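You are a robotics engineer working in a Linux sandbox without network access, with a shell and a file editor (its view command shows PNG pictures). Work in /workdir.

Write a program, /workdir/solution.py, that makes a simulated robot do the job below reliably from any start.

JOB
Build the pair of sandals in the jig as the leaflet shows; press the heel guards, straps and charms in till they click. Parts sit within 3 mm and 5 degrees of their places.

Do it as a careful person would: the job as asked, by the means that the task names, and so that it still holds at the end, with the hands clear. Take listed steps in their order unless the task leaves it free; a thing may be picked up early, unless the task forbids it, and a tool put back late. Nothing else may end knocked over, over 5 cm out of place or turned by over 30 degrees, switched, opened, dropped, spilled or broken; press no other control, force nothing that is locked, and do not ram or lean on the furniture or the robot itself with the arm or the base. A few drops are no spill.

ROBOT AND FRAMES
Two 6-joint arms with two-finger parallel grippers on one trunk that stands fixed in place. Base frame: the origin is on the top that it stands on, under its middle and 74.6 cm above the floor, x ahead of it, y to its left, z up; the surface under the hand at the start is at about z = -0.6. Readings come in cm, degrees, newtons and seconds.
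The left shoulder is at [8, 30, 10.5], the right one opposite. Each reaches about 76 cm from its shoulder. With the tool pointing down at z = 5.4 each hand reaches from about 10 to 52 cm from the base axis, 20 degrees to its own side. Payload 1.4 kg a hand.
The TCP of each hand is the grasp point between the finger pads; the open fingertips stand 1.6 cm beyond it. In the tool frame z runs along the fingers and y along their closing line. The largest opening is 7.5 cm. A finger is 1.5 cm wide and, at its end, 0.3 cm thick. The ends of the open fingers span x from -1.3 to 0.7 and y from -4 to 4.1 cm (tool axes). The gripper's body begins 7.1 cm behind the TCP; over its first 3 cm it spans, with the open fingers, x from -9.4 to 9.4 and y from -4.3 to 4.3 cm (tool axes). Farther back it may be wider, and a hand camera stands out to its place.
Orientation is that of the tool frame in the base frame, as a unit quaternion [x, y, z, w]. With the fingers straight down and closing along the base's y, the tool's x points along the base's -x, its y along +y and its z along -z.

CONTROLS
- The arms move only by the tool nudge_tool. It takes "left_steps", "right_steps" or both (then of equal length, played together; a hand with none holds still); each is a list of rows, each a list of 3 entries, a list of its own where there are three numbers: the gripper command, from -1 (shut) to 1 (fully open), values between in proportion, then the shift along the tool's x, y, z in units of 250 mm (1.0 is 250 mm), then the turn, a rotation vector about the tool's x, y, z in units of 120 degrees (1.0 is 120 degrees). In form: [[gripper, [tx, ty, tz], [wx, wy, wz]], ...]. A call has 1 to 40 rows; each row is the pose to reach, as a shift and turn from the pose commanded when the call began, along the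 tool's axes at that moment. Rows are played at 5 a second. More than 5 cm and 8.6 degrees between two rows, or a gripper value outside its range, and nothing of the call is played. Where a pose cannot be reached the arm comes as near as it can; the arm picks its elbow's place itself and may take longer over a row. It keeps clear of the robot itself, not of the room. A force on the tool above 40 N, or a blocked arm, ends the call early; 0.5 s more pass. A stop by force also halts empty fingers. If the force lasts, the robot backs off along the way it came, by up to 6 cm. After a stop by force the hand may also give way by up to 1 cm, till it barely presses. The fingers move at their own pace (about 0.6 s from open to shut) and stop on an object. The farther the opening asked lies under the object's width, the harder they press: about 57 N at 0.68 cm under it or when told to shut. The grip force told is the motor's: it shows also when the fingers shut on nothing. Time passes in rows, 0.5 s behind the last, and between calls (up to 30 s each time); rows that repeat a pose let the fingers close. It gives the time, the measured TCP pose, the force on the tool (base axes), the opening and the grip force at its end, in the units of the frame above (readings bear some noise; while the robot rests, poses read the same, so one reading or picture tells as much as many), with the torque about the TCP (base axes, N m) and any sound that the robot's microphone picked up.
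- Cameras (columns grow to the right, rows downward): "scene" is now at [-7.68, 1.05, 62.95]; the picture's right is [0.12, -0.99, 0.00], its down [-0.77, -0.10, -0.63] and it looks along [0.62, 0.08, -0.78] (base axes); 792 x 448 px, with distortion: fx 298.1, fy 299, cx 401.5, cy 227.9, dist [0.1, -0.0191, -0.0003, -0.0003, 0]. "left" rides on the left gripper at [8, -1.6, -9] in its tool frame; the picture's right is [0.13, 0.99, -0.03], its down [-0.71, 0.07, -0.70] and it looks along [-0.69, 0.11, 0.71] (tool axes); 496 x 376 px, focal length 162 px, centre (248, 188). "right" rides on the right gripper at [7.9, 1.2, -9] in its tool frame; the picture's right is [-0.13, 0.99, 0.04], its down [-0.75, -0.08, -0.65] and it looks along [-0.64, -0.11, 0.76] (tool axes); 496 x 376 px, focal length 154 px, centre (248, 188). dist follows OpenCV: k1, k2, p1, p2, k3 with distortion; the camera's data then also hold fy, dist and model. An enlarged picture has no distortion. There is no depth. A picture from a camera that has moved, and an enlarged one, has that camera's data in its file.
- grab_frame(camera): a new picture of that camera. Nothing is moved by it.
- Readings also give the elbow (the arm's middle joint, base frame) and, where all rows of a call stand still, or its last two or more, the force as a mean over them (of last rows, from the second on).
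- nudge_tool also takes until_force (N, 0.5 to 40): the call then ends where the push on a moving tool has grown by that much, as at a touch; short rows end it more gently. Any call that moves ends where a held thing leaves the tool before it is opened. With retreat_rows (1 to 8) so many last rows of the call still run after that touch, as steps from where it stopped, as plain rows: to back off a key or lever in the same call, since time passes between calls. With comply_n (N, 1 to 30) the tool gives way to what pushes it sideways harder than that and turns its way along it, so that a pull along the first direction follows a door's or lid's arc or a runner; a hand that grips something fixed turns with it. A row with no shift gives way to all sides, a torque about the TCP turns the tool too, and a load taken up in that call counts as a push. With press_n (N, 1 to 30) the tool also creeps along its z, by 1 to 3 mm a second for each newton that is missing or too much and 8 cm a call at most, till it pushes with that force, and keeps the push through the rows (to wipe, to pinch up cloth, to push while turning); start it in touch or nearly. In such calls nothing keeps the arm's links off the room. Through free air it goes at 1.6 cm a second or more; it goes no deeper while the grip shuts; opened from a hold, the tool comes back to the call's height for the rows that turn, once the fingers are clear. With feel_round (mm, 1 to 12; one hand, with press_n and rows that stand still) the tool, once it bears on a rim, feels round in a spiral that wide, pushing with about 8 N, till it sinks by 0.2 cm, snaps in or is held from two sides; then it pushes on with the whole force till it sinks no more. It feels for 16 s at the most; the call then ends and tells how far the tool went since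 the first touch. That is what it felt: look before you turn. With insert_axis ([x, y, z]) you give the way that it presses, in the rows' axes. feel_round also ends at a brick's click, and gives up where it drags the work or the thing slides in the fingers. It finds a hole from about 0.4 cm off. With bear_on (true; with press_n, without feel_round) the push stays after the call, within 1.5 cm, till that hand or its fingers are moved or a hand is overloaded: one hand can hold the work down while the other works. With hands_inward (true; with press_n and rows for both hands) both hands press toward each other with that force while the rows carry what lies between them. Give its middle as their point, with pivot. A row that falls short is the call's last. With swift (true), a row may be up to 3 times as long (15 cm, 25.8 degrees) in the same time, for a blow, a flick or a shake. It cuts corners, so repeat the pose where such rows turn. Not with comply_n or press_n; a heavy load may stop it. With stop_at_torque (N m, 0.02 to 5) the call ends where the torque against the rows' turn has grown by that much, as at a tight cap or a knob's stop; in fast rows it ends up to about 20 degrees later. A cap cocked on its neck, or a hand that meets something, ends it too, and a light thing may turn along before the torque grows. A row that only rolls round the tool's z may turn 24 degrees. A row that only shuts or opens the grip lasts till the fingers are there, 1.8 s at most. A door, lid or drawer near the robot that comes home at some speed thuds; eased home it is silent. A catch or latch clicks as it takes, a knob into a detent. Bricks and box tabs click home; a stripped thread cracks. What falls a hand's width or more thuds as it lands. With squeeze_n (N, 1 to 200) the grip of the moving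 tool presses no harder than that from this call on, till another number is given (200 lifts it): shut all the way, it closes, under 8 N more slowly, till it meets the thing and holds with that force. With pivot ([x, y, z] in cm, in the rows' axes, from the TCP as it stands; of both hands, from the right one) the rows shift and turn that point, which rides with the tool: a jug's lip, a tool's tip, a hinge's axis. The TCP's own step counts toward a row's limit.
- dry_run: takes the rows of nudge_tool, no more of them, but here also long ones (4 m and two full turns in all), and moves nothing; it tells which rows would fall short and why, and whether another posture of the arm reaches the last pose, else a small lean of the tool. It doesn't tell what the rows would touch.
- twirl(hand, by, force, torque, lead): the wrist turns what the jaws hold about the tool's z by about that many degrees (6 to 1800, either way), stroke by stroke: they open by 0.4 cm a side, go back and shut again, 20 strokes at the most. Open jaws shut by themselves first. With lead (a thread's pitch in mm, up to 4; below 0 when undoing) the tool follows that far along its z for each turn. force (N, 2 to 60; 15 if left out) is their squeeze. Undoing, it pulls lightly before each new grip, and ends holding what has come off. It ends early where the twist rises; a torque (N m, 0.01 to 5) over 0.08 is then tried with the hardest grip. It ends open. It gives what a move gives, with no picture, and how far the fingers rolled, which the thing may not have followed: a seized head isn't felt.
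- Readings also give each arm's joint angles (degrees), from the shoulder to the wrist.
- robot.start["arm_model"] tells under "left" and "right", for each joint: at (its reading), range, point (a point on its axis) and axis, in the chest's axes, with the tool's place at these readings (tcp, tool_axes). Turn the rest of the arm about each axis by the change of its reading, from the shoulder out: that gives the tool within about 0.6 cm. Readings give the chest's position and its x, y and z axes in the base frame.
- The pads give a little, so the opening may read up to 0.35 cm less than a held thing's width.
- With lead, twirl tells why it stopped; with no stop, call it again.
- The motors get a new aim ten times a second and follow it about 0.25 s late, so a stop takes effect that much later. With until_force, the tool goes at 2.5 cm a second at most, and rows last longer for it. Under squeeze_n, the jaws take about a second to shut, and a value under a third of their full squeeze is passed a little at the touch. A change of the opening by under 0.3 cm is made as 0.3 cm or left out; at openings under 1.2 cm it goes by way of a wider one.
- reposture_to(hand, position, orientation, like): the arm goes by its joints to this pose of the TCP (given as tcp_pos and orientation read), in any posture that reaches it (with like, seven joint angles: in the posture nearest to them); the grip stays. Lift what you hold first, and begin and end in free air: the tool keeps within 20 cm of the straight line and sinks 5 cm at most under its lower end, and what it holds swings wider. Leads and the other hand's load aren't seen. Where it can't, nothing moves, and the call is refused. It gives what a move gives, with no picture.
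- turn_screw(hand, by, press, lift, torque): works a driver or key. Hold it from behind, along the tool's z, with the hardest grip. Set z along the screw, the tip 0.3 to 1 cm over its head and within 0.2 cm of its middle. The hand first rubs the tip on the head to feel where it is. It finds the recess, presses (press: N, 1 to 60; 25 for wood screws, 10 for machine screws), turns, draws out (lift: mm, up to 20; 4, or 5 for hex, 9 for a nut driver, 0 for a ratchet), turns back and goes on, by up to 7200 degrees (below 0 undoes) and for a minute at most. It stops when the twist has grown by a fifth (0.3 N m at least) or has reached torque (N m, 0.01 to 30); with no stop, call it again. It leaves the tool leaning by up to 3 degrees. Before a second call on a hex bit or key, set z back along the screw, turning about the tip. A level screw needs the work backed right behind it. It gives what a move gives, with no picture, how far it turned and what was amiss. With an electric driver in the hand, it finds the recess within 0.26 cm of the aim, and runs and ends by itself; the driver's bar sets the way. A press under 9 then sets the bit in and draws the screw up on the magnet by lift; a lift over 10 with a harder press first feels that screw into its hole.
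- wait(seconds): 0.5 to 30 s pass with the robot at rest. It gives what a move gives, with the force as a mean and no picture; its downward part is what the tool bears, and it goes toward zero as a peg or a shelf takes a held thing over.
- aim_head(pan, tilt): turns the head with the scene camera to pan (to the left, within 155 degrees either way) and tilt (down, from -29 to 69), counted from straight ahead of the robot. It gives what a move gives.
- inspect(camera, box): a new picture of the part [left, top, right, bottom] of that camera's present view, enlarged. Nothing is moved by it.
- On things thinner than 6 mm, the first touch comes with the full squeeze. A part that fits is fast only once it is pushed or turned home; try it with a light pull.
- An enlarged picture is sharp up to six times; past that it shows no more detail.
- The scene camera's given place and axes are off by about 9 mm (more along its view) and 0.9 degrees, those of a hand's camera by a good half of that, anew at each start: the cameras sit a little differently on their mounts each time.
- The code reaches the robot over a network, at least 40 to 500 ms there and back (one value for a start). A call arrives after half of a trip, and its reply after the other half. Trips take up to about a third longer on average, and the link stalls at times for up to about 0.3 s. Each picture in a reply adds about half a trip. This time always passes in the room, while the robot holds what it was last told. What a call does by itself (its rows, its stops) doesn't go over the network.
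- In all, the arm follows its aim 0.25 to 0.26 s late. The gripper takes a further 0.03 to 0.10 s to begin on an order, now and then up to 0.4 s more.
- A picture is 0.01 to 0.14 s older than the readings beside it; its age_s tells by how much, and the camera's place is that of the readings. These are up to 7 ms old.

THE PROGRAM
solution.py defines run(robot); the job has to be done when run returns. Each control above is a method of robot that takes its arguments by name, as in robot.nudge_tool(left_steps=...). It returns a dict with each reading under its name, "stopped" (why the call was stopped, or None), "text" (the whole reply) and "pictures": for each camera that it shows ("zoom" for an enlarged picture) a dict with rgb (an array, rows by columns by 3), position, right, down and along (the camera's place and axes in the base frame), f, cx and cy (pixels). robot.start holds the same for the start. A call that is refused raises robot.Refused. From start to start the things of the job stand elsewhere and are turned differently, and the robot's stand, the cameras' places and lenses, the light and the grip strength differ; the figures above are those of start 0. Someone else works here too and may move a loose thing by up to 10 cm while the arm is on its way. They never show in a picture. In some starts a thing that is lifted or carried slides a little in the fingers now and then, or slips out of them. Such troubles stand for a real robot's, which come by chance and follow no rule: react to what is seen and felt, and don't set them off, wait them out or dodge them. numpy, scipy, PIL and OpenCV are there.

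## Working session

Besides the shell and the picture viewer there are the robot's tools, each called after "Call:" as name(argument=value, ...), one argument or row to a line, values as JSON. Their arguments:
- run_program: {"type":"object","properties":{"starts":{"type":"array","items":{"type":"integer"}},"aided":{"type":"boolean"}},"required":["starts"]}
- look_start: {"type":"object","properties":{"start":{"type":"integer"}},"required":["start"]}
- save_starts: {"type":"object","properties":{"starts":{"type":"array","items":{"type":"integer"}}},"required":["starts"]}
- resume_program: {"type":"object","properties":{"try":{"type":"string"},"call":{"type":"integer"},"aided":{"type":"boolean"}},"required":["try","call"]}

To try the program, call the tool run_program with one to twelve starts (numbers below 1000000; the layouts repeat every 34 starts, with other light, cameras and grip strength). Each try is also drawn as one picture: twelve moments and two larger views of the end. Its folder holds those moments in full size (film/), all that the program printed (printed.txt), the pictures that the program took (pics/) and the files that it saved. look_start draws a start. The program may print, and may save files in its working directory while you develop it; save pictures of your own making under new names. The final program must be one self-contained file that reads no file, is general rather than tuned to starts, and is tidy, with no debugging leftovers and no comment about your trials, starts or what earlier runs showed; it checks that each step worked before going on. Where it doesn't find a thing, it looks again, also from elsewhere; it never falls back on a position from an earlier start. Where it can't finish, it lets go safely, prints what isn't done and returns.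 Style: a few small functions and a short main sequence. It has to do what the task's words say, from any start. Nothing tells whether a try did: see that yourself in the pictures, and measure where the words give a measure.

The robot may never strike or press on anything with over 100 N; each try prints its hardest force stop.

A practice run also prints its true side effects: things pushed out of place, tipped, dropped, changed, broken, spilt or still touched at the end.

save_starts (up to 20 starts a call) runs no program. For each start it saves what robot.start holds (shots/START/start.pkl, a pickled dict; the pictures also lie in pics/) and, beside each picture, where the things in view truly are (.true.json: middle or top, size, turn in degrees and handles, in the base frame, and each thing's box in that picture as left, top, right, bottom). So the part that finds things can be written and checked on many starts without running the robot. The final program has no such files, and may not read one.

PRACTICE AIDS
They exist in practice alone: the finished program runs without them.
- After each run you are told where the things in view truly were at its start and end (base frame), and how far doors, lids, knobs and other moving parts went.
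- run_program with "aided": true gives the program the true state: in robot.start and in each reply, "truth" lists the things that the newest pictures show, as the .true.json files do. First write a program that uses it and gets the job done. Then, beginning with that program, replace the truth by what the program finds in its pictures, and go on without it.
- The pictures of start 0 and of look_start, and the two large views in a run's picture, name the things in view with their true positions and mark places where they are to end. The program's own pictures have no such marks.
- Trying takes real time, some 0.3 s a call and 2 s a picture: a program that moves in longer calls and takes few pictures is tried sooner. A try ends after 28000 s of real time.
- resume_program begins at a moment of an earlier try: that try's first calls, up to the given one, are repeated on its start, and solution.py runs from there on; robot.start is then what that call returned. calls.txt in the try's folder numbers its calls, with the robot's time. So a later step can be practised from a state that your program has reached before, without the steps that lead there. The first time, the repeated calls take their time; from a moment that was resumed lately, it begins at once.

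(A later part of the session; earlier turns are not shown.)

```bash
cd /workdir; wc -l src/*; cat src/9_*
```

```text
   187 src/1_geometry.py
    15 src/1z_dev.py
   190 src/2_parts.py
   211 src/3_vision.py
   258 src/4_arm.py
   212 src/5_survey.py
   167 src/6_moves.py
   258 src/7_bench.py
   257 src/8_grasps.py
   444 src/9_skills.py
  2199 total


# ------------------------------------------------------------------ looking

def refit(bench, arm, thing, spread, guesses=None, axes=np.eye(3), mesh=None):
    """Takes a picture and fits a thing whose pose is nearly known: the pose and the share of edges that match."""
    guesses, mesh = np.array(guesses or [thing.T]), mesh or thing.mesh
    middles, blockers = move(guesses, mesh.middle), bench.blockers(arm, thing)
    view = arm.view(middles.mean(0), mesh.size + 1.5 + np.ptp(middles[:, 2]))
    per_cm = view.focal[0] / norm(middles[0] - view.T[:3, 3])
    scales = np.geomspace(max(3, per_cm * spread[0] / 3), max(1, per_cm * .035), 4)[[0, 1, 2, 3, 3]]
    fits = [fit(mesh, guess, [view], spread, blockers, scales, axes) for guess in guesses]
    while len(fits) < 8 and max(share for _, share in fits) < .55:
        start = nudged(guesses[0], np.kron(np.eye(2), axes) @ RANDOM.normal(0, spread))
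        fits.append(fit(mesh, guesses[0], [view], spread, blockers, scales, axes, start))
    T, share = max(fits, key=lambda found: found[1])
    if len(guesses) == 1:  # a small thing's size tells little of its distance
        sight = unit(move(T, mesh.middle) - view.T[:3, 3])
        off, way = np.array([move(T, mesh.middle) - middles[0], sight]) @ axes / spread[:3]
        T = pose(-sight * (off @ way) / (way @ way + (mesh.size / .3) ** 2)) @ T
    log('  refit', thing.name, share, gap(guesses[0], T)); snap(view, thing, T, blockers, None if mesh is thing.mesh else (arm.grasp, min(1, (arm.width + .03) / arm.span)))  # DEV
    return T, share


def locate(bench, arm, host):
    """Where this hand's camera sees a thing that stands still."""
    T, share = refit(bench, arm, host, (.15, .15, .12, .6, .6, 1))
    return T if share > .45 else host.T


def nearest_seat(part):
    return part.look_alike(part.seats[0], part.T)


def misfit(part):
    """How far a part is from its seat: sideways, upward at its worst corner, and turned about the vertical."""
    seat, hull = nearest_seat(part), part.mesh.hull
    off = gap(seat @ pose(part.mesh.middle), part.T @ pose(part.mesh.middle))
    return norm(off[:2]), (move(part.T, hull) - move(seat, hull))[:, 2].max(), abs(off[5]) * (len(part.symmetry) < 20)


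def in_its_host(part):
    return part.host is not None and part.host.placed and misfit(part)[0] < 1.5 and misfit(part)[1] > -1


def find_in_seat(bench, arm, part):
    """Looks whether a part stands in its seat, at whatever depth."""
    seen = locate(bench, arm, part.host) @ inv(part.host.T)
    guesses = [lift(height) @ seen @ nearest_seat(part) for height in np.arange(0, part.entry + .4, .25)]
    T, share = refit(bench, arm, part, (.15, .15, .2, 5, 5, 6), guesses)
    if share > .5:
        part.T, part.seen_closely = inv(seen) @ T, True
    return share > .5


def possible_poses(part):
    """Sets of poses that a part may have near its supposed place, each with how unlikely it is."""
    if part.outlines:
        turns = heading(part.T) + np.array([-4, -2, 0, 2, 4, 176, 178, 180, 182, 184])
        return [(pose(part.middle) @ turn('z', turns) @ pose(-part.mesh.middle), 0)]
    others = [(part.poses_at(part.middle, 12, [rest]), .1 * np.exp(-steadiness(part.mesh, rest) / 4)) for rest in part.rests]
    return [(part.T[None], 0), *others]


def recognise(bench, arm, part):
    """Searches a close picture for a part that may lie any way round near its supposed place."""
    if part.kind != 'charm' and in_its_host(part) and find_in_seat(bench, arm, part):
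        return True
    reach, spread = (1.2, (1, 1, .3, 1, 1, 10)) if part.outlines else (2, (1, 1, 1, 8, 8, 15))
    view, fingers = arm.view(part.middle, part.mesh.size + 2 * reach), move(arm.tool, finger_triangles(arm.width))
    twins = [other for other in bench.loose() if other.kind == part.kind and part.outlines] or [part]
    heights, options = bench.heights(part), []
    for one, (poses, doubt) in itertools.product(twins, possible_poses(part)):
        score, T, share = best_pose(one, poses, view, reach, spread, 2 + 3 // len(part.rests), fingers)
        adrift = abs(hover(one, T, heights)) * (not in_its_host(part))
        options.append((score - doubt - np.interp(adrift, (.25, .9), (0, .15)), max(score, min(share - .08, score + .15)), T, one))
    _, score, T, found = max(options, key=lambda option: option[0])
    log(' recognise', part.name, '->', found.name, score, gap(part.T, T), 'tilt', tilt(T), 'low', move(T, part.mesh.hull)[:, 2].min()); snap(view, found, T)  # DEV
    if score > .56:
        T, part.T = found.look_alike(T, part.T), found.T
        bench.confirm(found, T)
    return score > .56 and found is part


def examine(bench, part):
    """Looks at a part, and at what lies close to it, with a hand's camera."""
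    if part.T is None:
        bench.find(part)
    for _ in range(3):
        for _, sight, q, arm in bench.viewpoints(part.middle, part.mesh.size, part.sights[-2:])[:1]:
            part.sights.append(sight)
            with contextlib.suppress(Trouble):
                bench.go(arm, q, WIDEST)
                if recognise(bench, arm, part):
                    return [recognise(bench, arm, other) for other in bench.neighbours(part, 3) if not other.seen_closely]
    part.lose()
    raise Trouble('the %s is not where it was seen' % part.name)


# ------------------------------------------------------------------ taking and placing

def check_hold(bench, arm):
    """Measures how the part sits in the hand, where it may have turned or slid."""
    part = arm.load
    part.T = arm.tool @ inv(arm.grasp)
    mesh = part.mesh if part.kind == 'charm' else part.mesh.squashed(arm.grasp, min(1, (arm.width + .03) / arm.span))
    T, share = refit(bench, arm, part, (.15, .06, .15, 2, 4, 4), None, arm.tool[:3, :3], mesh)
    if share < .6:
        pinch = arm.tool @ lift(TIP - .5)
        swung = pinch @ turn('y', np.arange(-30, 31, 15)) @ inv(pinch) @ part.T
        guesses = [T @ turn('z', angle) for T in swung for angle in (range(-45, 46, 15) if part.kind == 'charm' else [0])]
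        T, share = refit(bench, arm, part, (.4, .1, .4, 6, 10, 10), guesses, arm.tool[:3, :3], mesh)
    if share < .5 or arm.width < .4 * arm.span:
        raise Trouble('the %s does not sit in the hand as it should' % part.name)
    part.T, arm.grasp = T, inv(T) @ arm.tool


def feel_beside(bench, arm, part, T):
    """Touches the surface beside a part, if the fingers get there from the pose: how much higher it is than thought."""
    room, level = bench.room(part), move(part.T, part.mesh.hull)[:, 2].min()
    points = move(T, np.vstack([finger_points(arm.width), BODY]))
    lowest = points[points[:, 2].argmin()]
    flat = room.headroom(room.wide, points) > lowest[2] - level - .05 and Room.chart.lookup(room.fine, lowest) > level - .1
    return arm.touch_down(T, level) - level if flat and lowest[2] < level + 1.2 else np.inf


def approach(bench, arm, part, grasp, opening):
    """Brings the hand over the part and takes a last look at it from there. Returns the part's pose."""
    above, supposed = lift(HANDLING[part.kind].rise) @ part.T @ grasp, part.T
    bench.go(arm, arm.joints(above), opening)
    arm.glide(above, 4)
    T, share = refit(bench, arm, part, (.25, .25, .15, 2, 2, 5))
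    if share > .58:
        return T
    if recognise(bench, arm, part) and (abs(gap(supposed, part.T)) < (1, 1, .5, 12, 12, 12)).all():
        return part.T
    part.seen_closely = False
    raise Trouble('the %s has moved' % part.name)


def close_in(bench, part, plan):
    """Brings the open fingers round the part, feeling for the height of a small one. Returns the part's pose."""
    arm = plan.arm
    T = approach(bench, arm, part, plan.grasp, plan.opening)
    arm.glide(lift(HANDLING[part.kind].rise - .6) @ T @ plan.grasp, 3)
    higher = feel_beside(bench, arm, part, T @ plan.grasp) if part.mesh.size < 5 else np.inf
    log('  felt', higher)  # DEV
    if abs(higher) < .55:
        felt = lift(part.middle[2] + higher - move(T, part.mesh.middle)[2]) @ T
        T, share = refit(bench, arm, part, (.3, .3, .04, 2, 2, 5), [felt])
        if share < .48:
            part.seen_closely = False
            raise Trouble('the %s has moved' % part.name)
    arm.settle(T @ plan.grasp, .1 if part.kind == 'charm' else .13)
    return T


def take(bench, part, plan):
    arm, handling = plan.arm, HANDLING[part.kind]
    part.failed_holds.append(part.T @ plan.grasp)
    part.T = T = close_in(bench, part, plan)
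    tool = arm.tool
    if part.kind == 'guard':  # held tighter, it springs from the fingers or is too narrow for its slot
        arm.grip(plan.width + .25)
        arm.grip(plan.width - (.14 if plan.place.is_seat else .45 if in_its_host(part) else .3))
    else:
        arm.grip(0, handling.squeeze)
    log(' gripped', part.name, 'width', arm.width, 'of', plan.width, 'force', arm.reply[arm.side + '_gripper_force'], gap(tool, arm.tool))  # DEV
    arm.load, arm.grasp, arm.span, part.seen_closely = part, inv(T) @ tool, plan.width, False
    arm.grasp = arm.grasp @ pose((0, (inv(arm.grasp) @ plan.grasp)[1, 3], 0))
    if not (.5 if part.kind == 'strap' else .8) * plan.width - .35 < arm.width < plan.width + .3:
        let_go(arm, plan.opening, handling.rise)
        raise Trouble('the fingers missed the %s' % part.name)
    arm.glide(lift(handling.rise) @ tool, 2)
    check_hold(bench, arm)
    part.failed_holds, part.sights = [], []


def let_go(arm, opening, rise):
    if arm.load:
        arm.load.T = arm.tool @ inv(arm.grasp)
    arm.load = None
    arm.grip(opening)
    arm.rise(rise)


def press(arm, T, point, force):
    """Presses down harder and harder, and eases off again. Tells whether anything clicked."""
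    reached = 0
    for level in np.linspace(0, force, int(force // 7) + 2)[1:]:
        if not arm.clicked:
            arm.push(T, point, np.r_[np.linspace(reached, level, 4)[1:], level, level])
            reached = level
            log('  push', level, arm.reply[arm.side + '_contact_force'], gap(T, arm.tool))  # DEV
    arm.push(T, point, np.r_[np.linspace(reached, 0, int(reached // 4) + 2)[1:], 0, 0])
    return arm.clicked


def enter(bench, arm, host, seat):
    """Lowers the held part into the opening of its host, stirring if it catches. Returns the seat's pose."""
    part, target = arm.load, host.T @ seat
    for _ in range(4):
        arm.glide(lift(part.entry + .55) @ target @ arm.grasp, 6)
        check_hold(bench, arm)
        target = locate(bench, arm, host) @ seat
        rim = lift(part.entry) @ target @ arm.grasp
        corners = move(inv(arm.grasp), part.mesh.hull[move(target, part.mesh.hull)[:, 2].argsort()[:40]])
        arm.settle(lift(.25) @ rim, .09, corners)
        arm.glide(lift(-.5) @ rim, 6, .2)
        for reach in (.12, .22, 0):
            depth = (move(rim, corners) - move(arm.tool, corners))[:, 2].mean()
            log('  depth', depth, gap(rim, arm.tool))  # DEV
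            if depth > min(.25, move(rim, finger_points(arm.width))[:, 2].min() - move(rim, corners)[:, 2].min() - .15):
                return target
            if reach:
                arm.stir(lift(-depth) @ rim, move(rim, corners).mean(0), reach, 32 * reach / part.mesh.size * (part.kind != 'charm'))
    raise Trouble('the %s does not go into the %s' % (part.name, host.name))


def hook_in(bench, arm, host, seat):
    """Sets a heel guard's back behind the footbed and rights it, which guides it into its slot. Returns the seat's pose."""
    part, target = arm.load, host.T @ seat

    def tool(ahead, height, lean):
        back = pose(move(target, part.mesh.middle) + (0, -1, -GUARD_HEIGHT / 2))
        return pose((0, ahead, part.entry + height)) @ back @ turn('x', lean) @ inv(back) @ target @ arm.grasp
    for _ in range(3):
        arm.glide(tool(-.3, .6, 14), 6)
        check_hold(bench, arm)
        target = locate(bench, arm, host) @ seat
        foot = part.mesh.hull[move(target, part.mesh.hull)[:, 2] < move(target, part.mesh.middle)[2]]
        arm.settle(tool(-.3, .3, 14), .09, move(inv(arm.grasp), foot))
        for step in (.15, .08, 14), (.1, -.45, 14), (.03, -.6, 0):
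            arm.glide(tool(*step), 6, .3)
        check_hold(bench, arm)
        depth = part.entry - (move(part.T, foot) - move(target, foot))[:, 2].max()
        log('  depth', depth, gap(target, part.T))  # DEV
        if depth > .2 and norm(gap(target, part.T)[3:]) < 12:
            return target
        arm.rise(1)
    raise Trouble('the %s does not go into the %s' % (part.name, host.name))


def put(bench, plan):
    """Carries the held part to its place, as squarely as the hand can hold it there, and lets go of it."""
    arm, part, (host, T, *_) = plan.arm, plan.arm.load, plan.place
    handling, leans = HANDLING[part.kind], np.arange(-12., 13, 2)
    poses = leaning(T, arm.grasp[:3, 1], leans)
    costs = workable(arm, lift(plan.place.short + .15) @ poses, present_hold(arm), abs(leans)[:, None], bench.room(), handling.rise - .5)[:, 0]
    lean = leans[np.minimum(costs, 99 + abs(leans)).argmin()] * (len(part.rests) > 1)
    log(' put', part.name, host and host.name, costs.min(), 'lean', lean, 'grasp off', gap(np.eye(4), inv(plan.grasp) @ arm.grasp))  # DEV
    entry = 0 if host is None else part.entry
    target = leaning(T, arm.grasp[:3, 1], lean)
    bench.go(arm, arm.joints(lift(min(handling.rise, entry + 1.5)) @ target @ arm.grasp))
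    if host is None:
        with contextlib.suppress(Trouble):
            check_hold(bench, arm)
        arm.glide(lift(-.1 - move(target, part.mesh.hull)[:, 2].min()) @ target @ arm.grasp, 8, .4)
    else:
        target = (hook_in if part.kind == 'guard' else enter)(bench, arm, host, inv(host.T) @ target)
        goal = lift(max(0, handling.short - .2)) @ target @ arm.grasp
        arm.glide(goal, 3, .3)
        if plan.place.is_seat and not handling.short:
            force = handling.force if tilt(goal) > 155 and part.kind == 'charm' else 6
            part.clicked = press(arm, goal, move(target, (*part.mesh.middle[:2], 0)), force)
    let_go(arm, max(plan.opening, arm.width + .6), handling.rise)
    part.T = T
    return arm


def press_on_top(bench, part, shift):
    """Presses a part home with the fingertips, which first work it sideways by the shift."""
    y, opening, ways = {'guard': (-1.45, 3.5, [0]), 'strap': (.6, 0, [0, 90]), 'charm': (0, 0, [60, 90, 120])}.get(part.kind, (0, 0, [0, 90]))
    top = move(part.T, (0, y, 0))
    top[2] = move(part.T, part.mesh.hull)[:, 2].max() - .5 * (part.kind == 'sole')
    grasps = make_grasps([((0, 0, 0), way, opening, way / 90) for way in ways], np.arange(-15., 16, 5), [(.07, 0, 0)], (0,))
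    costs = [workable(arm, lift(.6) @ pose([top]), grasps, grasps.cost[None] + (arm is not bench.active), bench.room(), 1)[0] for arm in bench.arms]
    if not np.isfinite(costs).any():
        raise Trouble('no hand gets at the %s' % part.name)
    which, k = np.unravel_index(np.argmin(costs), np.shape(costs))
    tips = move(grasps.pose[k], finger_points(opening))
    arm, T = bench.arms[which], pose(top - tips[tips[:, 2] < tips[:, 2].min() + .06].mean(0)) @ grasps.pose[k]
    bench.go(arm, arm.joints(lift(1.5) @ T), opening)
    if part.kind == 'charm':
        T = locate(bench, arm, part.host) @ inv(part.host.T) @ T
    arm.settle(lift(.4) @ T, .12)
    arm.glide(lift(-.1) @ T, 2, .2)
    T = pose((*shift[:2], -.1)) @ T
    if HANDLING[part.kind].force < 10:
        arm.stir(lift(-.2) @ T, top, .2, 2)
    part.clicked |= press(arm, T, top, HANDLING[part.kind].force)
    arm.rise(2)


# ------------------------------------------------------------------ the job

def carry(bench, part, plan):
    log(' direct' if plan.place.is_seat else ' aside', part.name, plan.arm.side, plan.cost, plan.place.host and plan.place.host.kind, plan.place.T[:2, 3], 'tilt', tilt(part.T), tilt(plan.place.T), 'tool', 180 - tilt(part.T @ plan.grasp), 180 - tilt(plan.place.T @ plan.grasp), 'pad', move(inv(plan.grasp), part.mesh.centre_of_mass)[::2], 'w', plan.width, plan.opening)  # DEV
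    take(bench, part, plan)
    arm = put(bench, plan)
    if plan.place.is_seat and find_in_seat(bench, arm, part):
        make_fast(bench, part)


def slide(bench, part):
    """Slides a part a little way with the shut fingers, if that can be done."""
    if not part.seen_closely:
        examine(bench, part)
    plan = best_slide(bench, part)
    if plan:
        arm, T, step = plan
        log(' shove', part.name, arm.side, part.middle, step, 180 - tilt(T), 'side', T[2, 1])  # DEV
        grasp, from_behind = inv(part.T) @ T, part.kind in ('charm', 'strap')
        T = pose(gap(part.T @ pose(part.mesh.middle), approach(bench, arm, part, grasp, 0) @ pose(part.mesh.middle))[:3]) @ T
        lowest = move(T, finger_points(0))[:, 2].min()
        arm.settle(T, .2)
        T = lift(arm.touch_down(T, lowest - .45) - lowest + .25 * from_behind) @ T
        pressure = 0 if from_behind else 2.5 * arm.give(T, move(T, (0, 0, TIP)))
        arm.glide(T, 2, extra=pressure)
        arm.glide(pose(step) @ T, 2, .3, pressure)
        arm.rise(HANDLING[part.kind].rise)
        part.T, part.seen_closely = pose(step - .7 * unit(step)) @ part.T, False
        return True


def lay_down(bench, part):
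    """Carries a part to a free place on the table, if that can be done."""
    if not part.seen_closely:
        examine(bench, part)
    room = bench.room(part)
    for plan in moves(bench.arms, part, table_places(part, bench.arms, room), room)[:1]:
        carry(bench, part, plan)
        return True


def set_aside(bench, part):
    """Moves a part to where there is more room; if no hand gets at it, a neighbour goes first."""
    near, further = bench.neighbours(part, 2), bench.neighbours(part, 13)
    ways = (lay_down, [part, *near]), (slide, [part]), (lay_down, further), (slide, further)
    if not any(way(bench, one) for way, parts in ways for one in parts):
        raise Trouble('no hand gets at the %s' % part.name)


def near_seat(part):
    """Whether a part lies so well in its seat that pressing will bring it home."""
    aside, high, turned = misfit(part)
    limit = part.entry + (-.1 if part.kind in ('guard', 'strap') else .4)
    return aside < .5 and -1 < high < limit and turned < (3.2 if part.kind == 'charm' else 12) and not (part.turned_over and tilt(part.T) > 90)


def turn_over(part):
    """A heel guard's ends look alike, but only one of them clicks: notes that it stands on the wrong one."""
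    log(' turn_over')  # DEV
    part.T, part.turned_over, part.presses = part.look_alike(part.T, part.T @ part.symmetry[int(tilt(part.T) < 90)]), True, 0


def make_fast(bench, part):
    """Presses on a part that lies in its seat, till it is home."""
    for pressed in range(3):
        aside, high, turned = misfit(part)
        log(' misfit', part.name, aside, high, turned, 'clicked', part.clicked)  # DEV
        if part.clicked or (HANDLING[part.kind].force < 10 and aside < .25 and high < .28 and turned < 4.5):
            part.T, part.placed = nearest_seat(part), True
            return
        if not near_seat(part):
            break
        if part.kind == 'guard' and (pressed and high < .5 or part.presses > 4):
            return turn_over(part)
        press_on_top(bench, part, gap(part.T, nearest_seat(part)))
        part.presses += 1
        examine(bench, part)
    raise Trouble('the %s is not in its seat' % part.name)


def advance(bench, part):
    """Takes the next step that brings the part to its seat."""
    examine(bench, part)
    if near_seat(part):
        return make_fast(bench, part)
    for other in bench.in_the_way(part):
        return set_aside(bench, other)
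    plan = next_move(bench, part)
    return carry(bench, part, plan) if plan else set_aside(bench, part)


def free_hand(bench, arm):
    """Lays down what a hand still holds, on a free place if it can, or notes that it is lost."""
    part, room = arm.load, bench.room()
    part.T = arm.tool @ inv(arm.grasp)
    if arm.width < .1 or arm.reply[arm.side + '_gripper_force'] < .25:
        arm.load = None
        return part.lose()
    for plan in moves([arm], part, table_places(part, [arm], room), room)[:2]:
        with contextlib.suppress(Trouble):
            return put(bench, plan) if arm.load else None
    points = np.vstack([move(inv(arm.grasp), part.mesh.points), BODY, finger_points(arm.width)])
    with contextlib.suppress(Trouble):
        arm.glide(lift(-max(room.headroom(room.fine, move(arm.tool, points)), 0)) @ arm.tool, 3)
    let_go(arm, arm.width + .8, 2.5)


def persist(bench, step, part, done):
    """Repeats a step on a part till it is done, also after mishaps."""
    why = 'the %s does not go into its place' % part.name
    for _ in range(16):
        try:
            step(bench, part)
        except Trouble as trouble:
            log('TROUBLE', part.name, trouble)  # DEV
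            why = trouble
            if bench.active.load:
                with contextlib.suppress(Trouble):
                    free_hand(bench, bench.active)
        if done():
            return
    raise Trouble(why)


def steps(parts):
    """The leaflet's order, with a second look at the footbeds once the heel guards have been worked in beside them."""
    return [part for kind in ('sole', 'cushion', 'footbed', 'guard', 'footbed', 'strap', 'charm') for part in parts if part.kind == kind]


def build(bench):
    for part in bench.parts:
        if part.T is None or part.kind == 'charm' and not part.seen_closely:  # these may lie unnoticed on other parts
            persist(bench, examine, part, lambda: part.seen_closely)
    for part in steps(bench.parts):
        log('==', part.name)  # DEV
        part.placed = False
        persist(bench, advance, part, lambda: part.placed)


def run(robot):
    bench = None
    try:
        bench = Bench(robot)
        bench.prepare()
        build(bench)
    except Trouble as why:
        print('Stopped: %s. Not fitted: %s.' % (why, ', '.join(part.name for part in bench.parts if not part.placed) if bench else 'all parts'))
    for arm in bench.arms if bench else []:
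        with contextlib.suppress(Trouble):
            park(arm, bench.room())
```

```bash
cd /workdir; cat src/8_* src/7_*
```

```text
# ------------------------------------------------------------------ choosing grasps

# By kind: squeeze (N), force that presses it home (N), height of the approach, how far short of its seat it is let go
Handling = namedtuple('Handling', 'squeeze force rise short')
HANDLING = {'sole': Handling(14, 6, 2.4, 0), 'cushion': Handling(9, 6, 1.8, .5), 'footbed': Handling(10, 6, 1.8, .27),
            'guard': Handling(6, 34, 3.4, .5), 'strap': Handling(6, 34, 2.4, .4), 'charm': Handling(200, 34, 2.2, 0)}
# Where on the pads a part may sit: x in the tool's frame, distance from the tip, cost
PADS = [(.07, .75, 0), (.07, .42, .2), (.07, .28, .5), (.4, .23, 1), (-.3, .23, 1)]
DEEP_PADS = [(.07, 1.5, 0), (.07, 1.1, .7)]
Grasps = namedtuple('Grasps', 'pose width opening cost')
Place = namedtuple('Place', 'host T cost short is_seat', defaults=(0, 0, False))
Move = namedtuple('Move', 'cost arm grasp width opening place')


def opposite_sides(outline, z, step):
    """Pinches across an outline that will not slip."""
    for angle in np.arange(0, 180, step):
        R = turn('z', angle)[:2, :2]
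        along, aside = (outline @ R).T
        a, b = aside[along > along.max() - .03], aside[along < along.min() + .03]
        skew = max(a.min() - b.max(), b.min() - a.max(), 0) / np.ptp(along)
        if skew < .4:
            centre = R @ ((along.max() + along.min()) / 2, (a.mean() + b.mean()) / 2)
            yield (*centre, z), angle, np.ptp(along), 8 * skew + .7 * (max(np.ptp(a), np.ptp(b)) < .25 * np.ptp(along)) + np.ptp(along) / 2


def pinches(part):
    """Where the fingers may close on a part: the point between them, their direction about z, the width and a cost."""
    top, outline = part.mesh.hull[:, 2].max(), part.mesh.hull[:, :2]
    if part.kind == 'charm':
        heights = (.47, .6 if tilt(part.T) < 135 else .27)
        return [(*pinch, cost + extra) for z, extra in zip(heights, (0, .7)) for *pinch, cost in opposite_sides(outline, z, 9)]
    if part.kind == 'cushion':
        return list(opposite_sides(outline, top - .1, 15))
    if part.kind == 'footbed':
        return [((0, y, top - .15), 0, 4.9, abs(y - .5) / 3) for y in (-1, .5, 2, 3.5)]
    if part.kind == 'sole':
        sides = [[np.interp(y, *side[np.argsort(side[:, 1])].T[::-1]) for side in (outline[outline[:, 0] < 0], outline[outline[:, 0] > 0])]
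                 for y in (-1, -2.5, -4)]
        return [(((a + b) / 2, y, -.4), 0, b - a, -y / 4) for y, (a, b) in zip((-1, -2.5, -4), sides)]
    if part.kind == 'guard':
        return [((0, -.44, top / 2 + z), 0, 4.89, abs(z) / 2) for z in (-1.3, -.6, 0, .6, 1.3)]
    return [((0, .3, 2.3), 0, 5.84, 4), ((0, 0, top - 1), 90, 5.6, 0)]


def make_grasps(points, pitches, pads, margins):
    """Poses of the tool in a part's frame."""
    rows = [(pose(point) @ turn('z', angle + flip) @ turn('y', 180 + pitches) @ pose((-x, 0, depth - TIP)),
             width, min(WIDEST, width + 2 * margin), cost + pad_cost + 4 * (margins[0] - margin))
            for (point, angle, width, cost), flip, (x, depth, pad_cost), margin in itertools.product(points, (-90, 90), pads, margins)]
    poses, *others = zip(*rows)
    return Grasps(np.concatenate(poses), *(np.repeat(column, len(pitches)) for column in others))


def grasps_of(part):
    most = 42 if len(part.rests) == 1 else 180
    pitches = np.arange(-most, min(most + 1, 180), 6.)
    if part.kind != 'guard':
        return make_grasps(pinches(part), pitches, PADS[part.kind == 'charm':], (.55, .3))
    across = make_grasps(pinches(part), pitches, DEEP_PADS, (.55, .3))  # it turns out of a shallow pinch
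    along = make_grasps([((-GUARD_HEIGHT / 2, y, x), 0, GUARD_HEIGHT, 3) for x, y in arc(2.35, 205, 335, 3)], pitches, PADS[:1], (.55, .3))
    return Grasps(*map(np.concatenate, zip(across, along._replace(pose=turn('y', 90) @ along.pose))))


def selected(grasps, which):
    return Grasps(*(column[which] for column in grasps))


def workable(arm, places, grasps, costs, room, rise, enough=np.inf, one_per=None):
    """Adds to the costs, by place and grasp, what it takes to get the hand there; infinite where that cannot be done.

    The cheapest pairs are tried first, till there are enough, and if asked only till there is one per 'place' or 'grasp'.
    """
    downward, sideways = (places[:, 2, :3] @ grasps.pose[:, :3, axis].T for axis in (2, 1))
    pairs = np.argwhere(np.isfinite(costs) & (downward < -.5) & ((abs(sideways) < .35) | (grasps.opening == 0)))
    i, k = pairs[RANDOM.permutation(len(pairs))[:20000]].T
    T, totals = places[i] @ grasps.pose[k], np.full(costs.shape, np.inf)
    q = arm.joints(np.array([T, lift(rise) @ T]))
    slack = arm.leeway(q).min(0)
    cost = costs[i, k] + 4 * (1 + downward[i, k]) + 4 * abs(sideways[i, k]) + (10 - slack).clip(0) / 5
    order, key = np.flatnonzero(slack > 3), {'place': i, 'grasp': k, None: np.arange(len(i))}[one_per]
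    order = order[room.headroom(room.wide, move(T[order], BODY_CORNERS)) > .2]
    order = order[np.argsort(cost[order])]
    while len(order) and enough > 0:
        n = order[:200]
        fingers = move(T[n], finger_points(grasps.opening[k[n]]))
        free = np.minimum(room.headroom(room.fine, fingers), room.headroom(room.wide, move(T[n], BODY)) - .2)
        cost[n] += 4 * (.3 - free).clip(0) + (.3 - room.headroom(room.wide, fingers)).clip(0, .5)
        n = n[free > .04]
        n = n[arm_is_clear(arm, q[:, n], room).all(0)]
        totals[i[n], k[n]] = cost[n]
        order, enough = order[200:][~np.isin(key[order[200:]], key[n])], enough - len(n)
    return totals


def leaning(T, axis, lean):
    """The pose, tipped about one of its own axes."""
    return T @ pose(R=spin(np.multiply.outer(lean, axis)))


def present_hold(arm):
    return Grasps(arm.grasp[None], np.array([arm.span]), np.array([arm.width + .4]), np.zeros(1))


def ways_to_take(arm, part, room):
    if arm.load:
        return present_hold(arm)
    T, grasps = part.T, grasps_of(part)
    costs = grasps.cost + norm(T[:3, 3] - arm.base[:3, 3]) / 30
    for hold in part.failed_holds[-4:]:
        costs += 3 * np.exp(-(norm(angles(inv(hold) @ T @ grasps.pose), axis=1) / 15) ** 2)
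    costs = workable(arm, T[None], grasps, costs[None], room, HANDLING[part.kind].rise)[0]
    return selected(grasps._replace(cost=costs), np.isfinite(costs))


def handling_costs(arm, part, places, grasps, room, **limits):
    """By place and grasp: the cost of holding the part there."""
    _, poses, costs, short, is_seat = map(np.array, zip(*places))
    too_narrow = np.outer(is_seat, abs(grasps.pose[:, 0, 1]) > .7) & (part.kind == 'strap')  # squeezed across, it misses its slots
    costs = np.where(too_narrow, np.inf, costs[:, None] + grasps.cost)
    return workable(arm, pose(np.outer(short, (0, 0, 1))) @ poses, grasps, costs, room, HANDLING[part.kind].rise, **limits)


def moves(arms, part, places, room):
    """For the places that the part can be taken to: the best move to each, the cheapest first."""
    found = []
    for arm in arms:
        grasps = ways_to_take(arm, part, room)
        if len(grasps.pose) and places:
            costs = handling_costs(arm, part, places, grasps, room, enough=400)
            found += [Move(row[k], arm, grasps.pose[k], grasps.width[k], grasps.opening[k], place)
                      for place, row, k in zip(places, costs, costs.argmin(1)) if np.isfinite(row[k])]
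    return sorted(found, key=lambda option: option.cost)


def seat_places(part):
    seats = part.seats[(tilt(part.seats) < 90) | (part.kind == 'guard' and not part.turned_over)]
    return [Place(part.host, T, 0, HANDLING[part.kind].short, True) for T in seats]


def awkwardness(part, poses):
    """How far these poses are turned from the part's seat."""
    between = inv(part.seat @ part.symmetry[:1 if part.turned_over else None])[:, None] @ poses
    turned = np.degrees(np.arccos(((np.trace(between[..., :3, :3], axis1=-2, axis2=-1) - 1) / 2).clip(-1, 1)))
    return (tilt(between) / 15 + turned / 90).min(0)


def table_places(part, arms, room):
    """Free places on the table, in front of the robot, where the part may be laid down."""
    spots = Chart(TABLE[0] + 10, (TABLE[1, 0] - 10, 20), 4).points().reshape(-1, 3) + (*RANDOM.uniform(-2, 2, 2), 0)
    clearance = Room.chart.lookup(ndimage.distance_transform_edt(room.fine == 0), spots) * Room.chart.step
    reach = np.min([abs(norm((spots - arm.base[:3, 3])[:, :2], axis=1) - 32) for arm in arms], 0)
    costs = reach / 8 + norm(spots, axis=1) / 25 + (11 - clearance).clip(0) / 3
    good = np.flatnonzero((clearance > 3) & (move(inv(arms[0].stand), spots)[:, 0] > 14))
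    chosen = good[np.argsort(costs[good] + RANDOM.uniform(0, 1.5, len(good)))[:10]]
    rests = [alike for rest in part.rests for alike in sorted(part.symmetry[:, :3, :3] @ rest, key=part.T[2, :3].dot)[:2]]
    turns = orientations(np.unique(np.round(rests, 6), axis=0), folds(1), 30) @ pose(-part.mesh.middle)
    turns[:, 2, 3] -= move(turns, part.mesh.hull)[..., 2].min(1)
    poses = (pose(spots[chosen])[:, None] @ turns).reshape(-1, 4, 4)
    samples = part.mesh.points[::len(part.mesh.points) // 60] - part.mesh.middle
    footprint = part.mesh.middle + np.vstack([samples * .4, samples + .5 * unit(samples)])
    free = Room.chart.lookup(room.wide, move(poses, footprint)).max(1) == 0
    shaky = [max(0, 12 - steadiness(part.mesh, -T[2, :3])) for T in turns]
    costs = np.add.outer(costs[chosen], shaky).ravel() + awkwardness(part, poses) + RANDOM.uniform(2, 3, len(poses))
    return [Place(None, T, cost) for T, cost in zip(poses[free], costs[free])]


def hole_places(part):
    """A charm can stand in its hole, turned any way, while the hand takes a new hold."""
    poses = part.seats[0] @ turn('z', np.arange(0, 360, 15))
    return [Place(part.host, T, cost + RANDOM.uniform(), .3) for T, cost in zip(poses, awkwardness(part, poses))]


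def slanted(part, place):
    """Ways to let a part go at a slant, from which it sinks onto a place where it lies on its side."""
    along = place.T[:3, 2]
    across = np.cross((0, 0, 1), along)
    for slant in {'charm': [12 * across], 'guard': [42 * across, 90 * along, -90 * along]}.get(part.kind, []):
        T = nudged(place.T @ pose(part.mesh.middle), np.r_[0, 0, 0, slant]) @ pose(-part.mesh.middle)
        if abs(along[2]) < .1:
            yield place._replace(T=lift(-move(T, part.mesh.hull)[:, 2].min()) @ T, cost=place.cost + 3 + norm(slant) / 10)


def stages(arms, part, room):
    """The part's seat, and then the places from which it takes one, two and three moves to get there."""
    goals = seat_places(part)
    yield goals
    places = table_places(part, arms, room) + (hole_places(part) if part.kind == 'charm' else [])
    grasps = grasps_of(part)
    grasps = selected(grasps, RANDOM.permutation(len(grasps.pose))[:6000])
    for _ in range(3):
        costs = np.full(len(places), np.inf)
        for arm in arms if goals else []:
            onward = handling_costs(arm, part, goals, grasps, room, one_per='grasp').min(0)
            useful = selected(grasps._replace(cost=onward), np.isfinite(onward))
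            costs = np.minimum(costs, handling_costs(arm, part, places, useful, room, one_per='place').min(1, initial=np.inf))
        goals = [place._replace(cost=cost) for place, cost in zip(places, costs) if np.isfinite(cost)]
        goals += [other for place in goals for other in slanted(part, place)]
        yield goals


def next_move(bench, part):
    """The first of the fewest moves that take the part to its seat, if there are any."""
    room = bench.room(part)
    if any(len(ways_to_take(arm, part, room).pose) for arm in bench.arms):
        for goals in stages(bench.arms, part, room):
            for plan in moves(bench.arms, part, goals, room):
                return plan


def free_slides(bench, part, room):
    """Steps by which a part can slide, with costs that are lower the easier it is to get at afterwards."""
    outline, foot = ring(part.outline, 0), move(part.T, part.mesh.hull)[:, 2].min()
    rim = np.linspace(outline, np.roll(outline, 1, 0), 8).reshape(-1, 3) + (0, 0, foot)
    core = rim - .4 * unit(rim - rim.mean(0))
    space = ndimage.distance_transform_edt(room.fine == 0) * Room.chart.step
    for way, length in itertools.product(ring(circle(1, 24), 0), (2, 4.5, 8)):
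        end = part.middle + length * way
        if room.headroom(room.fine, core + way * np.linspace(.5, length, 12)[:, None, None]).min() > -.1:
            reach = min(abs(norm((end - arm.base[:3, 3])[:2]) - 32) for arm in bench.arms)
            yield length * way, 2 * max(reach, 10) - 2 * min(Room.chart.lookup(space, end), 3.5) - length / 2 + RANDOM.uniform(0, 3)


def touch_points(part, way, heights):
    """Where the shut fingertips start to slide a part, with costs: on top of one that cannot topple, else behind it."""
    if part.kind in ('charm', 'strap'):
        corners = move(part.T, part.mesh.hull) - part.middle
        behind = part.middle + way * (corners @ way).min() + (0, 0, corners[:, 2].min())
        return [(behind - back * way, back) for back in (1.2, 2, 3)]
    offsets = (0, -4, 4) if part.outlines else (0,)
    points = move(part.T, part.mesh.centre_of_mass + np.outer(offsets, (0, 1, 0)))
    points[:, 2] = Room.chart.lookup(heights, points)
    return zip(points, np.abs(offsets))


def best_slide(bench, part):
    """A way to slide a part to where it is easier to get at: the arm, its tool's first pose, and the step."""
    room, without, heights = bench.room(), bench.room(part), bench.heights()
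    options = [(point, step, cost + extra) for step, cost in free_slides(bench, part, without)
               for point, extra in touch_points(part, unit(step), heights)]
    best = np.inf, None
    for arm in bench.arms if options else []:
        points, steps, costs = map(np.array, zip(*options))
        aside, lean, twist = RANDOM.uniform((-40, -25, -120), (40, 58, 120), (800, 3)).T
        poses = turn('z', aside) @ natural(arm, part.middle, lean, twist) @ pose((-.07, 0, -TIP))
        poses[:, 2, 3] += .45 - move(poses, finger_points(0))[..., 2].min(1)
        grasps = Grasps(poses, *np.zeros((3, len(poses))))
        edge_on = (part.kind in ('charm', 'strap')) * (1 - abs(unit(steps) @ unit(poses[:, :3, 1] * (1, 1, 0)).T))
        totals = workable(arm, pose(points), grasps, costs[:, None] + 10 * edge_on, room, HANDLING[part.kind].rise, 2000)
        for share in (1, .5):
            totals[np.isinf(workable(arm, pose(points + share * steps), grasps, totals, without, 1))] = np.inf
        i, k = np.unravel_index(totals.argmin(), totals.shape)
        if totals[i, k] < best[0]:
            best = totals[i, k], (arm, pose(points[i]) @ poses[k], steps[i])
    return best[1]


# ------------------------------------------------------------------ getting to know the work place

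def pocket_white(view, jig=np.eye(4)):
    """The colour of the pockets' light grey floors."""
    spots = ring([(x * side, y) for side in (-1, 1) for x in (4, 5, 6) for y in range(-5, 6)], POCKET_FLOOR)
    pixels = view.project(move(jig, spots))
    x, y = pixels[view.shows(pixels)].round().astype(int).T
    colours = view.rgb[y, x].astype(float)
    return np.median(colours[colours.min(1) >= np.median(colours.min(1))], 0)


def sight_jig(view):
    """Where the jig seems to be, for a camera whose pose may be a few centimetres and degrees off."""
    chart = Chart((-18, -18), (18, 18), .25)
    fits = match_outlines(view, chart, .7, [PLATE, *POCKETS], np.arange(-12, 13, 2))
    guess = peaks(chart, .7 - JIG_TOP, *fits, 1, 1)[0][1]
    best = guess, 0
    for shake in range(12):
        start = nudged(guess, RANDOM.normal(0, (.4, .4, .8, 3, 3, 1)) * (shake > 0))
        best = max(best, fit(JIG, guess, [view], (5, 5, 5, 9, 9, 9), scales=(6, 4, 3, 2, 1, 1), start=start), key=lambda f: f[1])
        if best[1] > .65:
            break
    return best


def calibrate(arm, room):
    """Shows the jig to the hand's camera from all round, and fits the arm's errors to that."""
    middle, visited, whites = np.array([0, 0, JIG_TOP]), [], []
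    spots = [middle + (x, y, 0) for x, y in ((0, 0), (-4, -4), (4, -4), (4, 4), (-4, 4))]
    for _ in range(18):
        q, cost = (np.concatenate(column) for column in zip(*(viewpoints(arm, spot, 30, room) for spot in spots)))
        novelty = np.min([norm((q - v) * (2, 1, 1, 1, 1, .5), axis=1) for v in visited], 0) if visited else 0
        visited.append(q[np.argmax(novelty - 8 * cost)])
        try:
            travel(arm, visited[-1], room)
        except Trouble:
            continue
        view = arm.view(middle, 26)
        T, score = fit(JIG, np.eye(4), [view], (1, 1, 1, 3, 3, 3), scales=(4, 3, 2, 1, 1))
        if score < .65:
            T, score = sight_jig(view)
        log('jig', arm.side, score, gap(np.eye(4), T))  # DEV
        if score > .55:
            arm.sightings.append((arm.read, arm.command - arm.read, inv(view.T) @ T))
            arm.calibrate()
            whites.append(pocket_white(view, T))
            arm.white = np.median(whites, 0)
        if len(arm.sightings) >= 10:
            log('calibrated', arm.side, arm.calibrate().std(0), arm.white)  # DEV
            return
    raise Trouble('the %s camera does not make out the jig' % arm.side)


def scene_tiles(robot, whole):
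    """Enlarged pictures that together cover the table within the arms' reach."""
    pixels = whole.project(Chart((-12, -76), (76, 76), 2).points().reshape(-1, 3))
    pixels = pixels[whole.shows(pixels)]
    width, height = whole.size // 4
    for top in np.arange(pixels[:, 1].min(), pixels[:, 1].max(), height - 8).clip(0, whole.size[1] - height):
        row = pixels[abs(pixels[:, 1] - top - height / 2) < height / 2, 0]
        for left in np.linspace(row.min(), row.max() - width, int(np.ceil((np.ptp(row) - 10) / (width - 10)))).clip(0):
            reply = robot.inspect(camera='scene', box=[int(left), int(top), int(left + width), int(top + height)])
            yield reply['pictures']['zoom']


def scene_view(robot):
    picture = robot.grab_frame(camera='scene')['pictures']['scene']
    return View(picture, camera_pose(picture))


def find_stand(robot):
    """The robot's pose in the jig's frame, roughly."""
    for pan in (0, 20, -20):
        robot.aim_head(pan=pan, tilt=60)
        T, score = find_jig(scene_view(robot))
        if score > .45:
            return inv(T)
    raise Trouble('the jig is not in sight')


def overview(robot, stand, earlier=None):
    """A sharp picture of the whole table. Its camera is placed by the jig, or as in an earlier one."""
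    picture = stitch(list(scene_tiles(robot, scene_view(robot))))
    if earlier:
        return View(picture, *earlier)
    view = View(picture, stand @ camera_pose(picture))
    T, score = fit(JIG, np.eye(4), [view.cropped((0, 0, 0), 34)], (1.5, 1.5, 1.5, 1, 1, 3), scales=(5, 3, 2, 1, 1))
    view.T = inv(T) @ view.T
    view.white = pocket_white(view)
    log('overview', score, gap(np.eye(4), T), view.white)  # DEV
    return view


def robot_silhouette(view, arms):
    """Mask of what the robot itself covers in the view."""
    ball, stand = box((-3.2,) * 3, (3.2,) * 3, 10), arms[0].stand
    pieces = [move(stand, np.vstack([ring(circle(5.5), 0), ring(circle(2.5, 8, (-8, 0)), 35)]))]
    for arm in arms:
        joints = np.vstack([move(arm.base, (0, 0, -7)), bones(arm, arm.q)[[0, 3, 4, 7, 8]]])
        pieces += [np.vstack([a + ball, b + ball]) for a, b in zip(joints, joints[1:])]
        pieces += [move(arm.tool, np.vstack([BODY_CORNERS, finger_points(WIDEST)])), move(arm.base, ring(BASE_PLATE, -10))]
    return np.any([silhouette(view, piece) for piece in pieces], 0)


def feel_height(arm, room):
    """Touches the jig with the shut fingers, to learn how far they stand from the camera."""
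    spots = ring([(0, y) for y in range(-8, 9, 2)], JIG_TOP)
    spots = spots[Room.chart.lookup(room.wide, spots) <= JIG_TOP + .01]
    grasps = make_grasps([((0, 0, 0), 0, 0, 0), ((0, 0, 0), 90, 0, 0)], np.arange(-15., 16, 5), [(.07, 0, 0)], (0,))
    costs = workable(arm, lift(.6) @ pose(spots), grasps, np.zeros((len(spots), len(grasps.pose))), room, 1)
    if np.isfinite(costs).any():
        i, k = np.unravel_index(costs.argmin(), costs.shape)
        T, arm.opening = pose(spots[i]) @ grasps.pose[k], 0
        travel(arm, arm.joints(lift(1.5) @ T), room)
        arm.touch_down(T, JIG_TOP)
        log('touch', arm.side, move(arm.tool, finger_points(0))[:, 2].min() - JIG_TOP, arm.terms[1, :3])  # DEV
        arm.touches.append((arm.read, arm.command - arm.read))
        arm.calibrate()
        arm.rise(2)


def hover(part, T, heights):
    """How far a part at T would float over what lies under it; below 0 if it would be sunk in that."""
    points = move(T, part.mesh.points)
    drops = points[:, 2].min() - Room.chart.lookup(heights, points)
    return drops[abs(drops).argmin()]


class Bench:
    """The two arms, and what is known of the things on the table."""

    def __init__(self, robot):
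        self.robot, self.stand, self.active, self.scene_camera = robot, find_stand(robot), None, None
        self.rack, self.parts = make_parts()
        self.jig, self.ground = self.parts[0].host, bare_table(self.stand)
        self.arms = left, right = Arm(robot, 'left', self.stand), Arm(robot, 'right', self.stand)
        left.other, right.other = right, left
        self.clutter = (4.7 + 1.2 * (Room.chart.points()[..., 1] - 15).clip(0, 18)).astype('f')
        self.unseen = np.ones(Room.chart.shape, bool)

    def things(self):
        return [thing for thing in (self.jig, self.rack, *self.parts) if thing.T is not None]

    def loose(self):
        return [part for part in self.parts if part.T is not None and not part.placed and all(part is not arm.load for arm in self.arms)]

    def neighbours(self, part, reach):
        distances = {other: part.distance_to([*other.outline, other.middle]) for other in self.loose() if other is not part}
        return [other for other in sorted(distances, key=distances.get) if distances[other] < reach]

    def at_rest(self, part, T):
        """The pose, freed of small errors in tilt and height."""
        rests = np.concatenate(part.symmetry[:, :3, :3] @ np.transpose(part.rests), 1).T @ T[:3, :3].T
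        middle, level = pose(move(T, part.mesh.middle)), rests[:, 2].min() < -.995
        if level:
            T = middle @ righted(rests[rests[:, 2].argmin()]) @ inv(middle) @ T
        drop = hover(part, T, self.heights(part))
        return lift(-drop * (drop < .62 * level)) @ T

    def confirm(self, part, T):
        """Takes a part's pose from a close look. What was taken for a small unknown thing there was this part."""
        part.T, part.confirmed, part.seen_closely = T, True, True
        if not in_its_host(part):
            part.T = self.at_rest(part, T)
        labels, _ = ndimage.label((self.clutter > 0) & (self.clutter < 4))
        self.clutter[np.isin(labels, np.setdiff1d(Room.chart.lookup(labels, [part.middle[:2], *part.outline]), 0))] = 0

    def in_the_way(self, part):
        """Small loose parts that lie on this one or on the jig, or behind the jig where a strap would bar the way to them."""
        on_it = [other for other in self.neighbours(part, 0) if other.middle[2] > part.middle[2] + .3 and other.mesh.size < part.mesh.size]
        others = [other for other in self.loose() if other is not part]
        behind = [other for other in others if part.kind == 'strap' and other.kind == 'charm' and other.middle[1] > 9]
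        return on_it + [other for other in others if self.jig.distance_to([other.middle]) < -.3] + behind

    def heights(self, without=None):
        heights = self.ground.copy()
        for thing in self.things()[1:]:
            if thing is not without and all(thing is not arm.load for arm in self.arms):
                stamp(heights, thing.mesh, thing.T)
        return heights

    def room(self, without=None):
        return Room(np.maximum(self.heights(without), self.clutter))

    def blockers(self, arm, thing):
        """Triangles of all that may hide the thing from the hand's camera."""
        near = [other for other in self.things()[1:] if other is not thing and thing.distance_to([*other.outline, other.middle]) < 3]
        return np.vstack([move(arm.tool, finger_triangles(arm.width)), *(move(lift(.06) @ other.T, other.mesh.tri) for other in near)])

    def viewpoints(self, point, size, tried=()):
        """Ways to look at a point, unlike those tried, the best first: cost, line of sight, posture and arm."""
        room, options = self.room(), []
        for arm in self.arms:
            q, cost = viewpoints(arm, point, size, room)
            sight = unit((arm.place(q) @ arm.mount)[:, :3, 3] - point)
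            cost += norm(point - arm.base[:3, 3]) / 12 + (arm is not self.active) + sum(5 * sight @ way for way in tried)
            options += zip(cost, sight, q, itertools.repeat(arm))
        return sorted(options, key=lambda option: option[0])

    def go(self, arm, q, opening=None):
        """Takes an arm, with what it holds, to a posture, once the other arm is out of its way."""
        room = self.room()
        park(arm.other, room, arm.other.home[0])
        self.active, arm.clicked, arm.opening = arm, False, arm.opening if opening is None else opening
        if arm.load:
            samples = arm.load.mesh.points[::len(arm.load.mesh.points) // 80]
            return travel(arm, q, room, move(inv(arm.grasp), samples))
        travel(arm, q, room)

    def survey(self, swing):
        """Looks over the table for all that has no known place."""
        for arm, sign in zip(self.arms, (1, -1)):
            park(arm, self.room(), sign * swing)
        view = overview(self.robot, self.stand, self.scene_camera)
        self.scene_camera = view.T, view.white
        wanted = [thing for thing in (self.rack, *self.parts) if thing.T is None]
        clutter, unseen = find_parts(view, wanted, self.things(), self.ground, robot_silhouette(view, self.arms))
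        heights, unseen = (PLAN.lookup(layer, Room.chart.points()) for layer in (clutter_heights(clutter), unseen))
        first_guess = np.maximum(heights, self.clutter * (unseen & (self.clutter > 8)))
        self.clutter = np.where(self.unseen, first_guess, np.where(unseen, self.clutter, np.minimum(heights, self.clutter)))
        self.unseen &= unseen
        snap_plan(self, view)  # DEV

    def look_over(self, point):
        """Looks round a point on the table with a hand's camera, for all that has no known place."""
        for _, _, q, arm in self.viewpoints(point, 30)[:1]:
            self.go(arm, q, WIDEST)
            view = arm.view(point, 26)
            hand = silhouette(view, move(arm.tool, finger_rings(WIDEST, -1)).reshape(-1, 3)) | silhouette(view, move(arm.tool, finger_rings(WIDEST, 1)).reshape(-1, 3))
            find_parts(view, [part for part in self.parts if part.T is None], self.things(), self.ground, hand, .48)
            log(' look_over', point, [p.name for p in self.parts if p.T is None]); snap(view, self.jig, self.jig.T)  # DEV

    def find(self, part):
        """Looks for a part where it was last, where the scene camera sees badly, and then everywhere."""
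        first = [part.last_place, np.zeros(3), *move(self.stand, [(18, 36, 0), (18, -36, 0)])]
        rest = move(self.stand, [(x, y, 0) for x in (18, 36, 54) for y in range(-54, 55, 18)])
        searches = [(self.look_over, first), (self.survey, (-30, 0, 50)), (self.look_over, rest)]
        for search, where in ((search, where) for search, wheres in searches for where in wheres):
            with contextlib.suppress(Trouble):
                search(where)
            if part.T is not None:
                return
        part.wrong_places = []
        raise Trouble('the %s is not in sight' % part.name)

    def prepare(self):
        self.survey(0)
        for arm in self.arms:
            room = self.room()
            park(arm.other, room)
            calibrate(arm, room)
            feel_height(arm, room)
            self.active, arm.stand = arm, arm.base @ inv(arm.mounting)
        self.stand = (self.arms[0].stand + self.arms[1].stand) / 2
        self.ground = bare_table(self.stand)
        self.survey(50)
```

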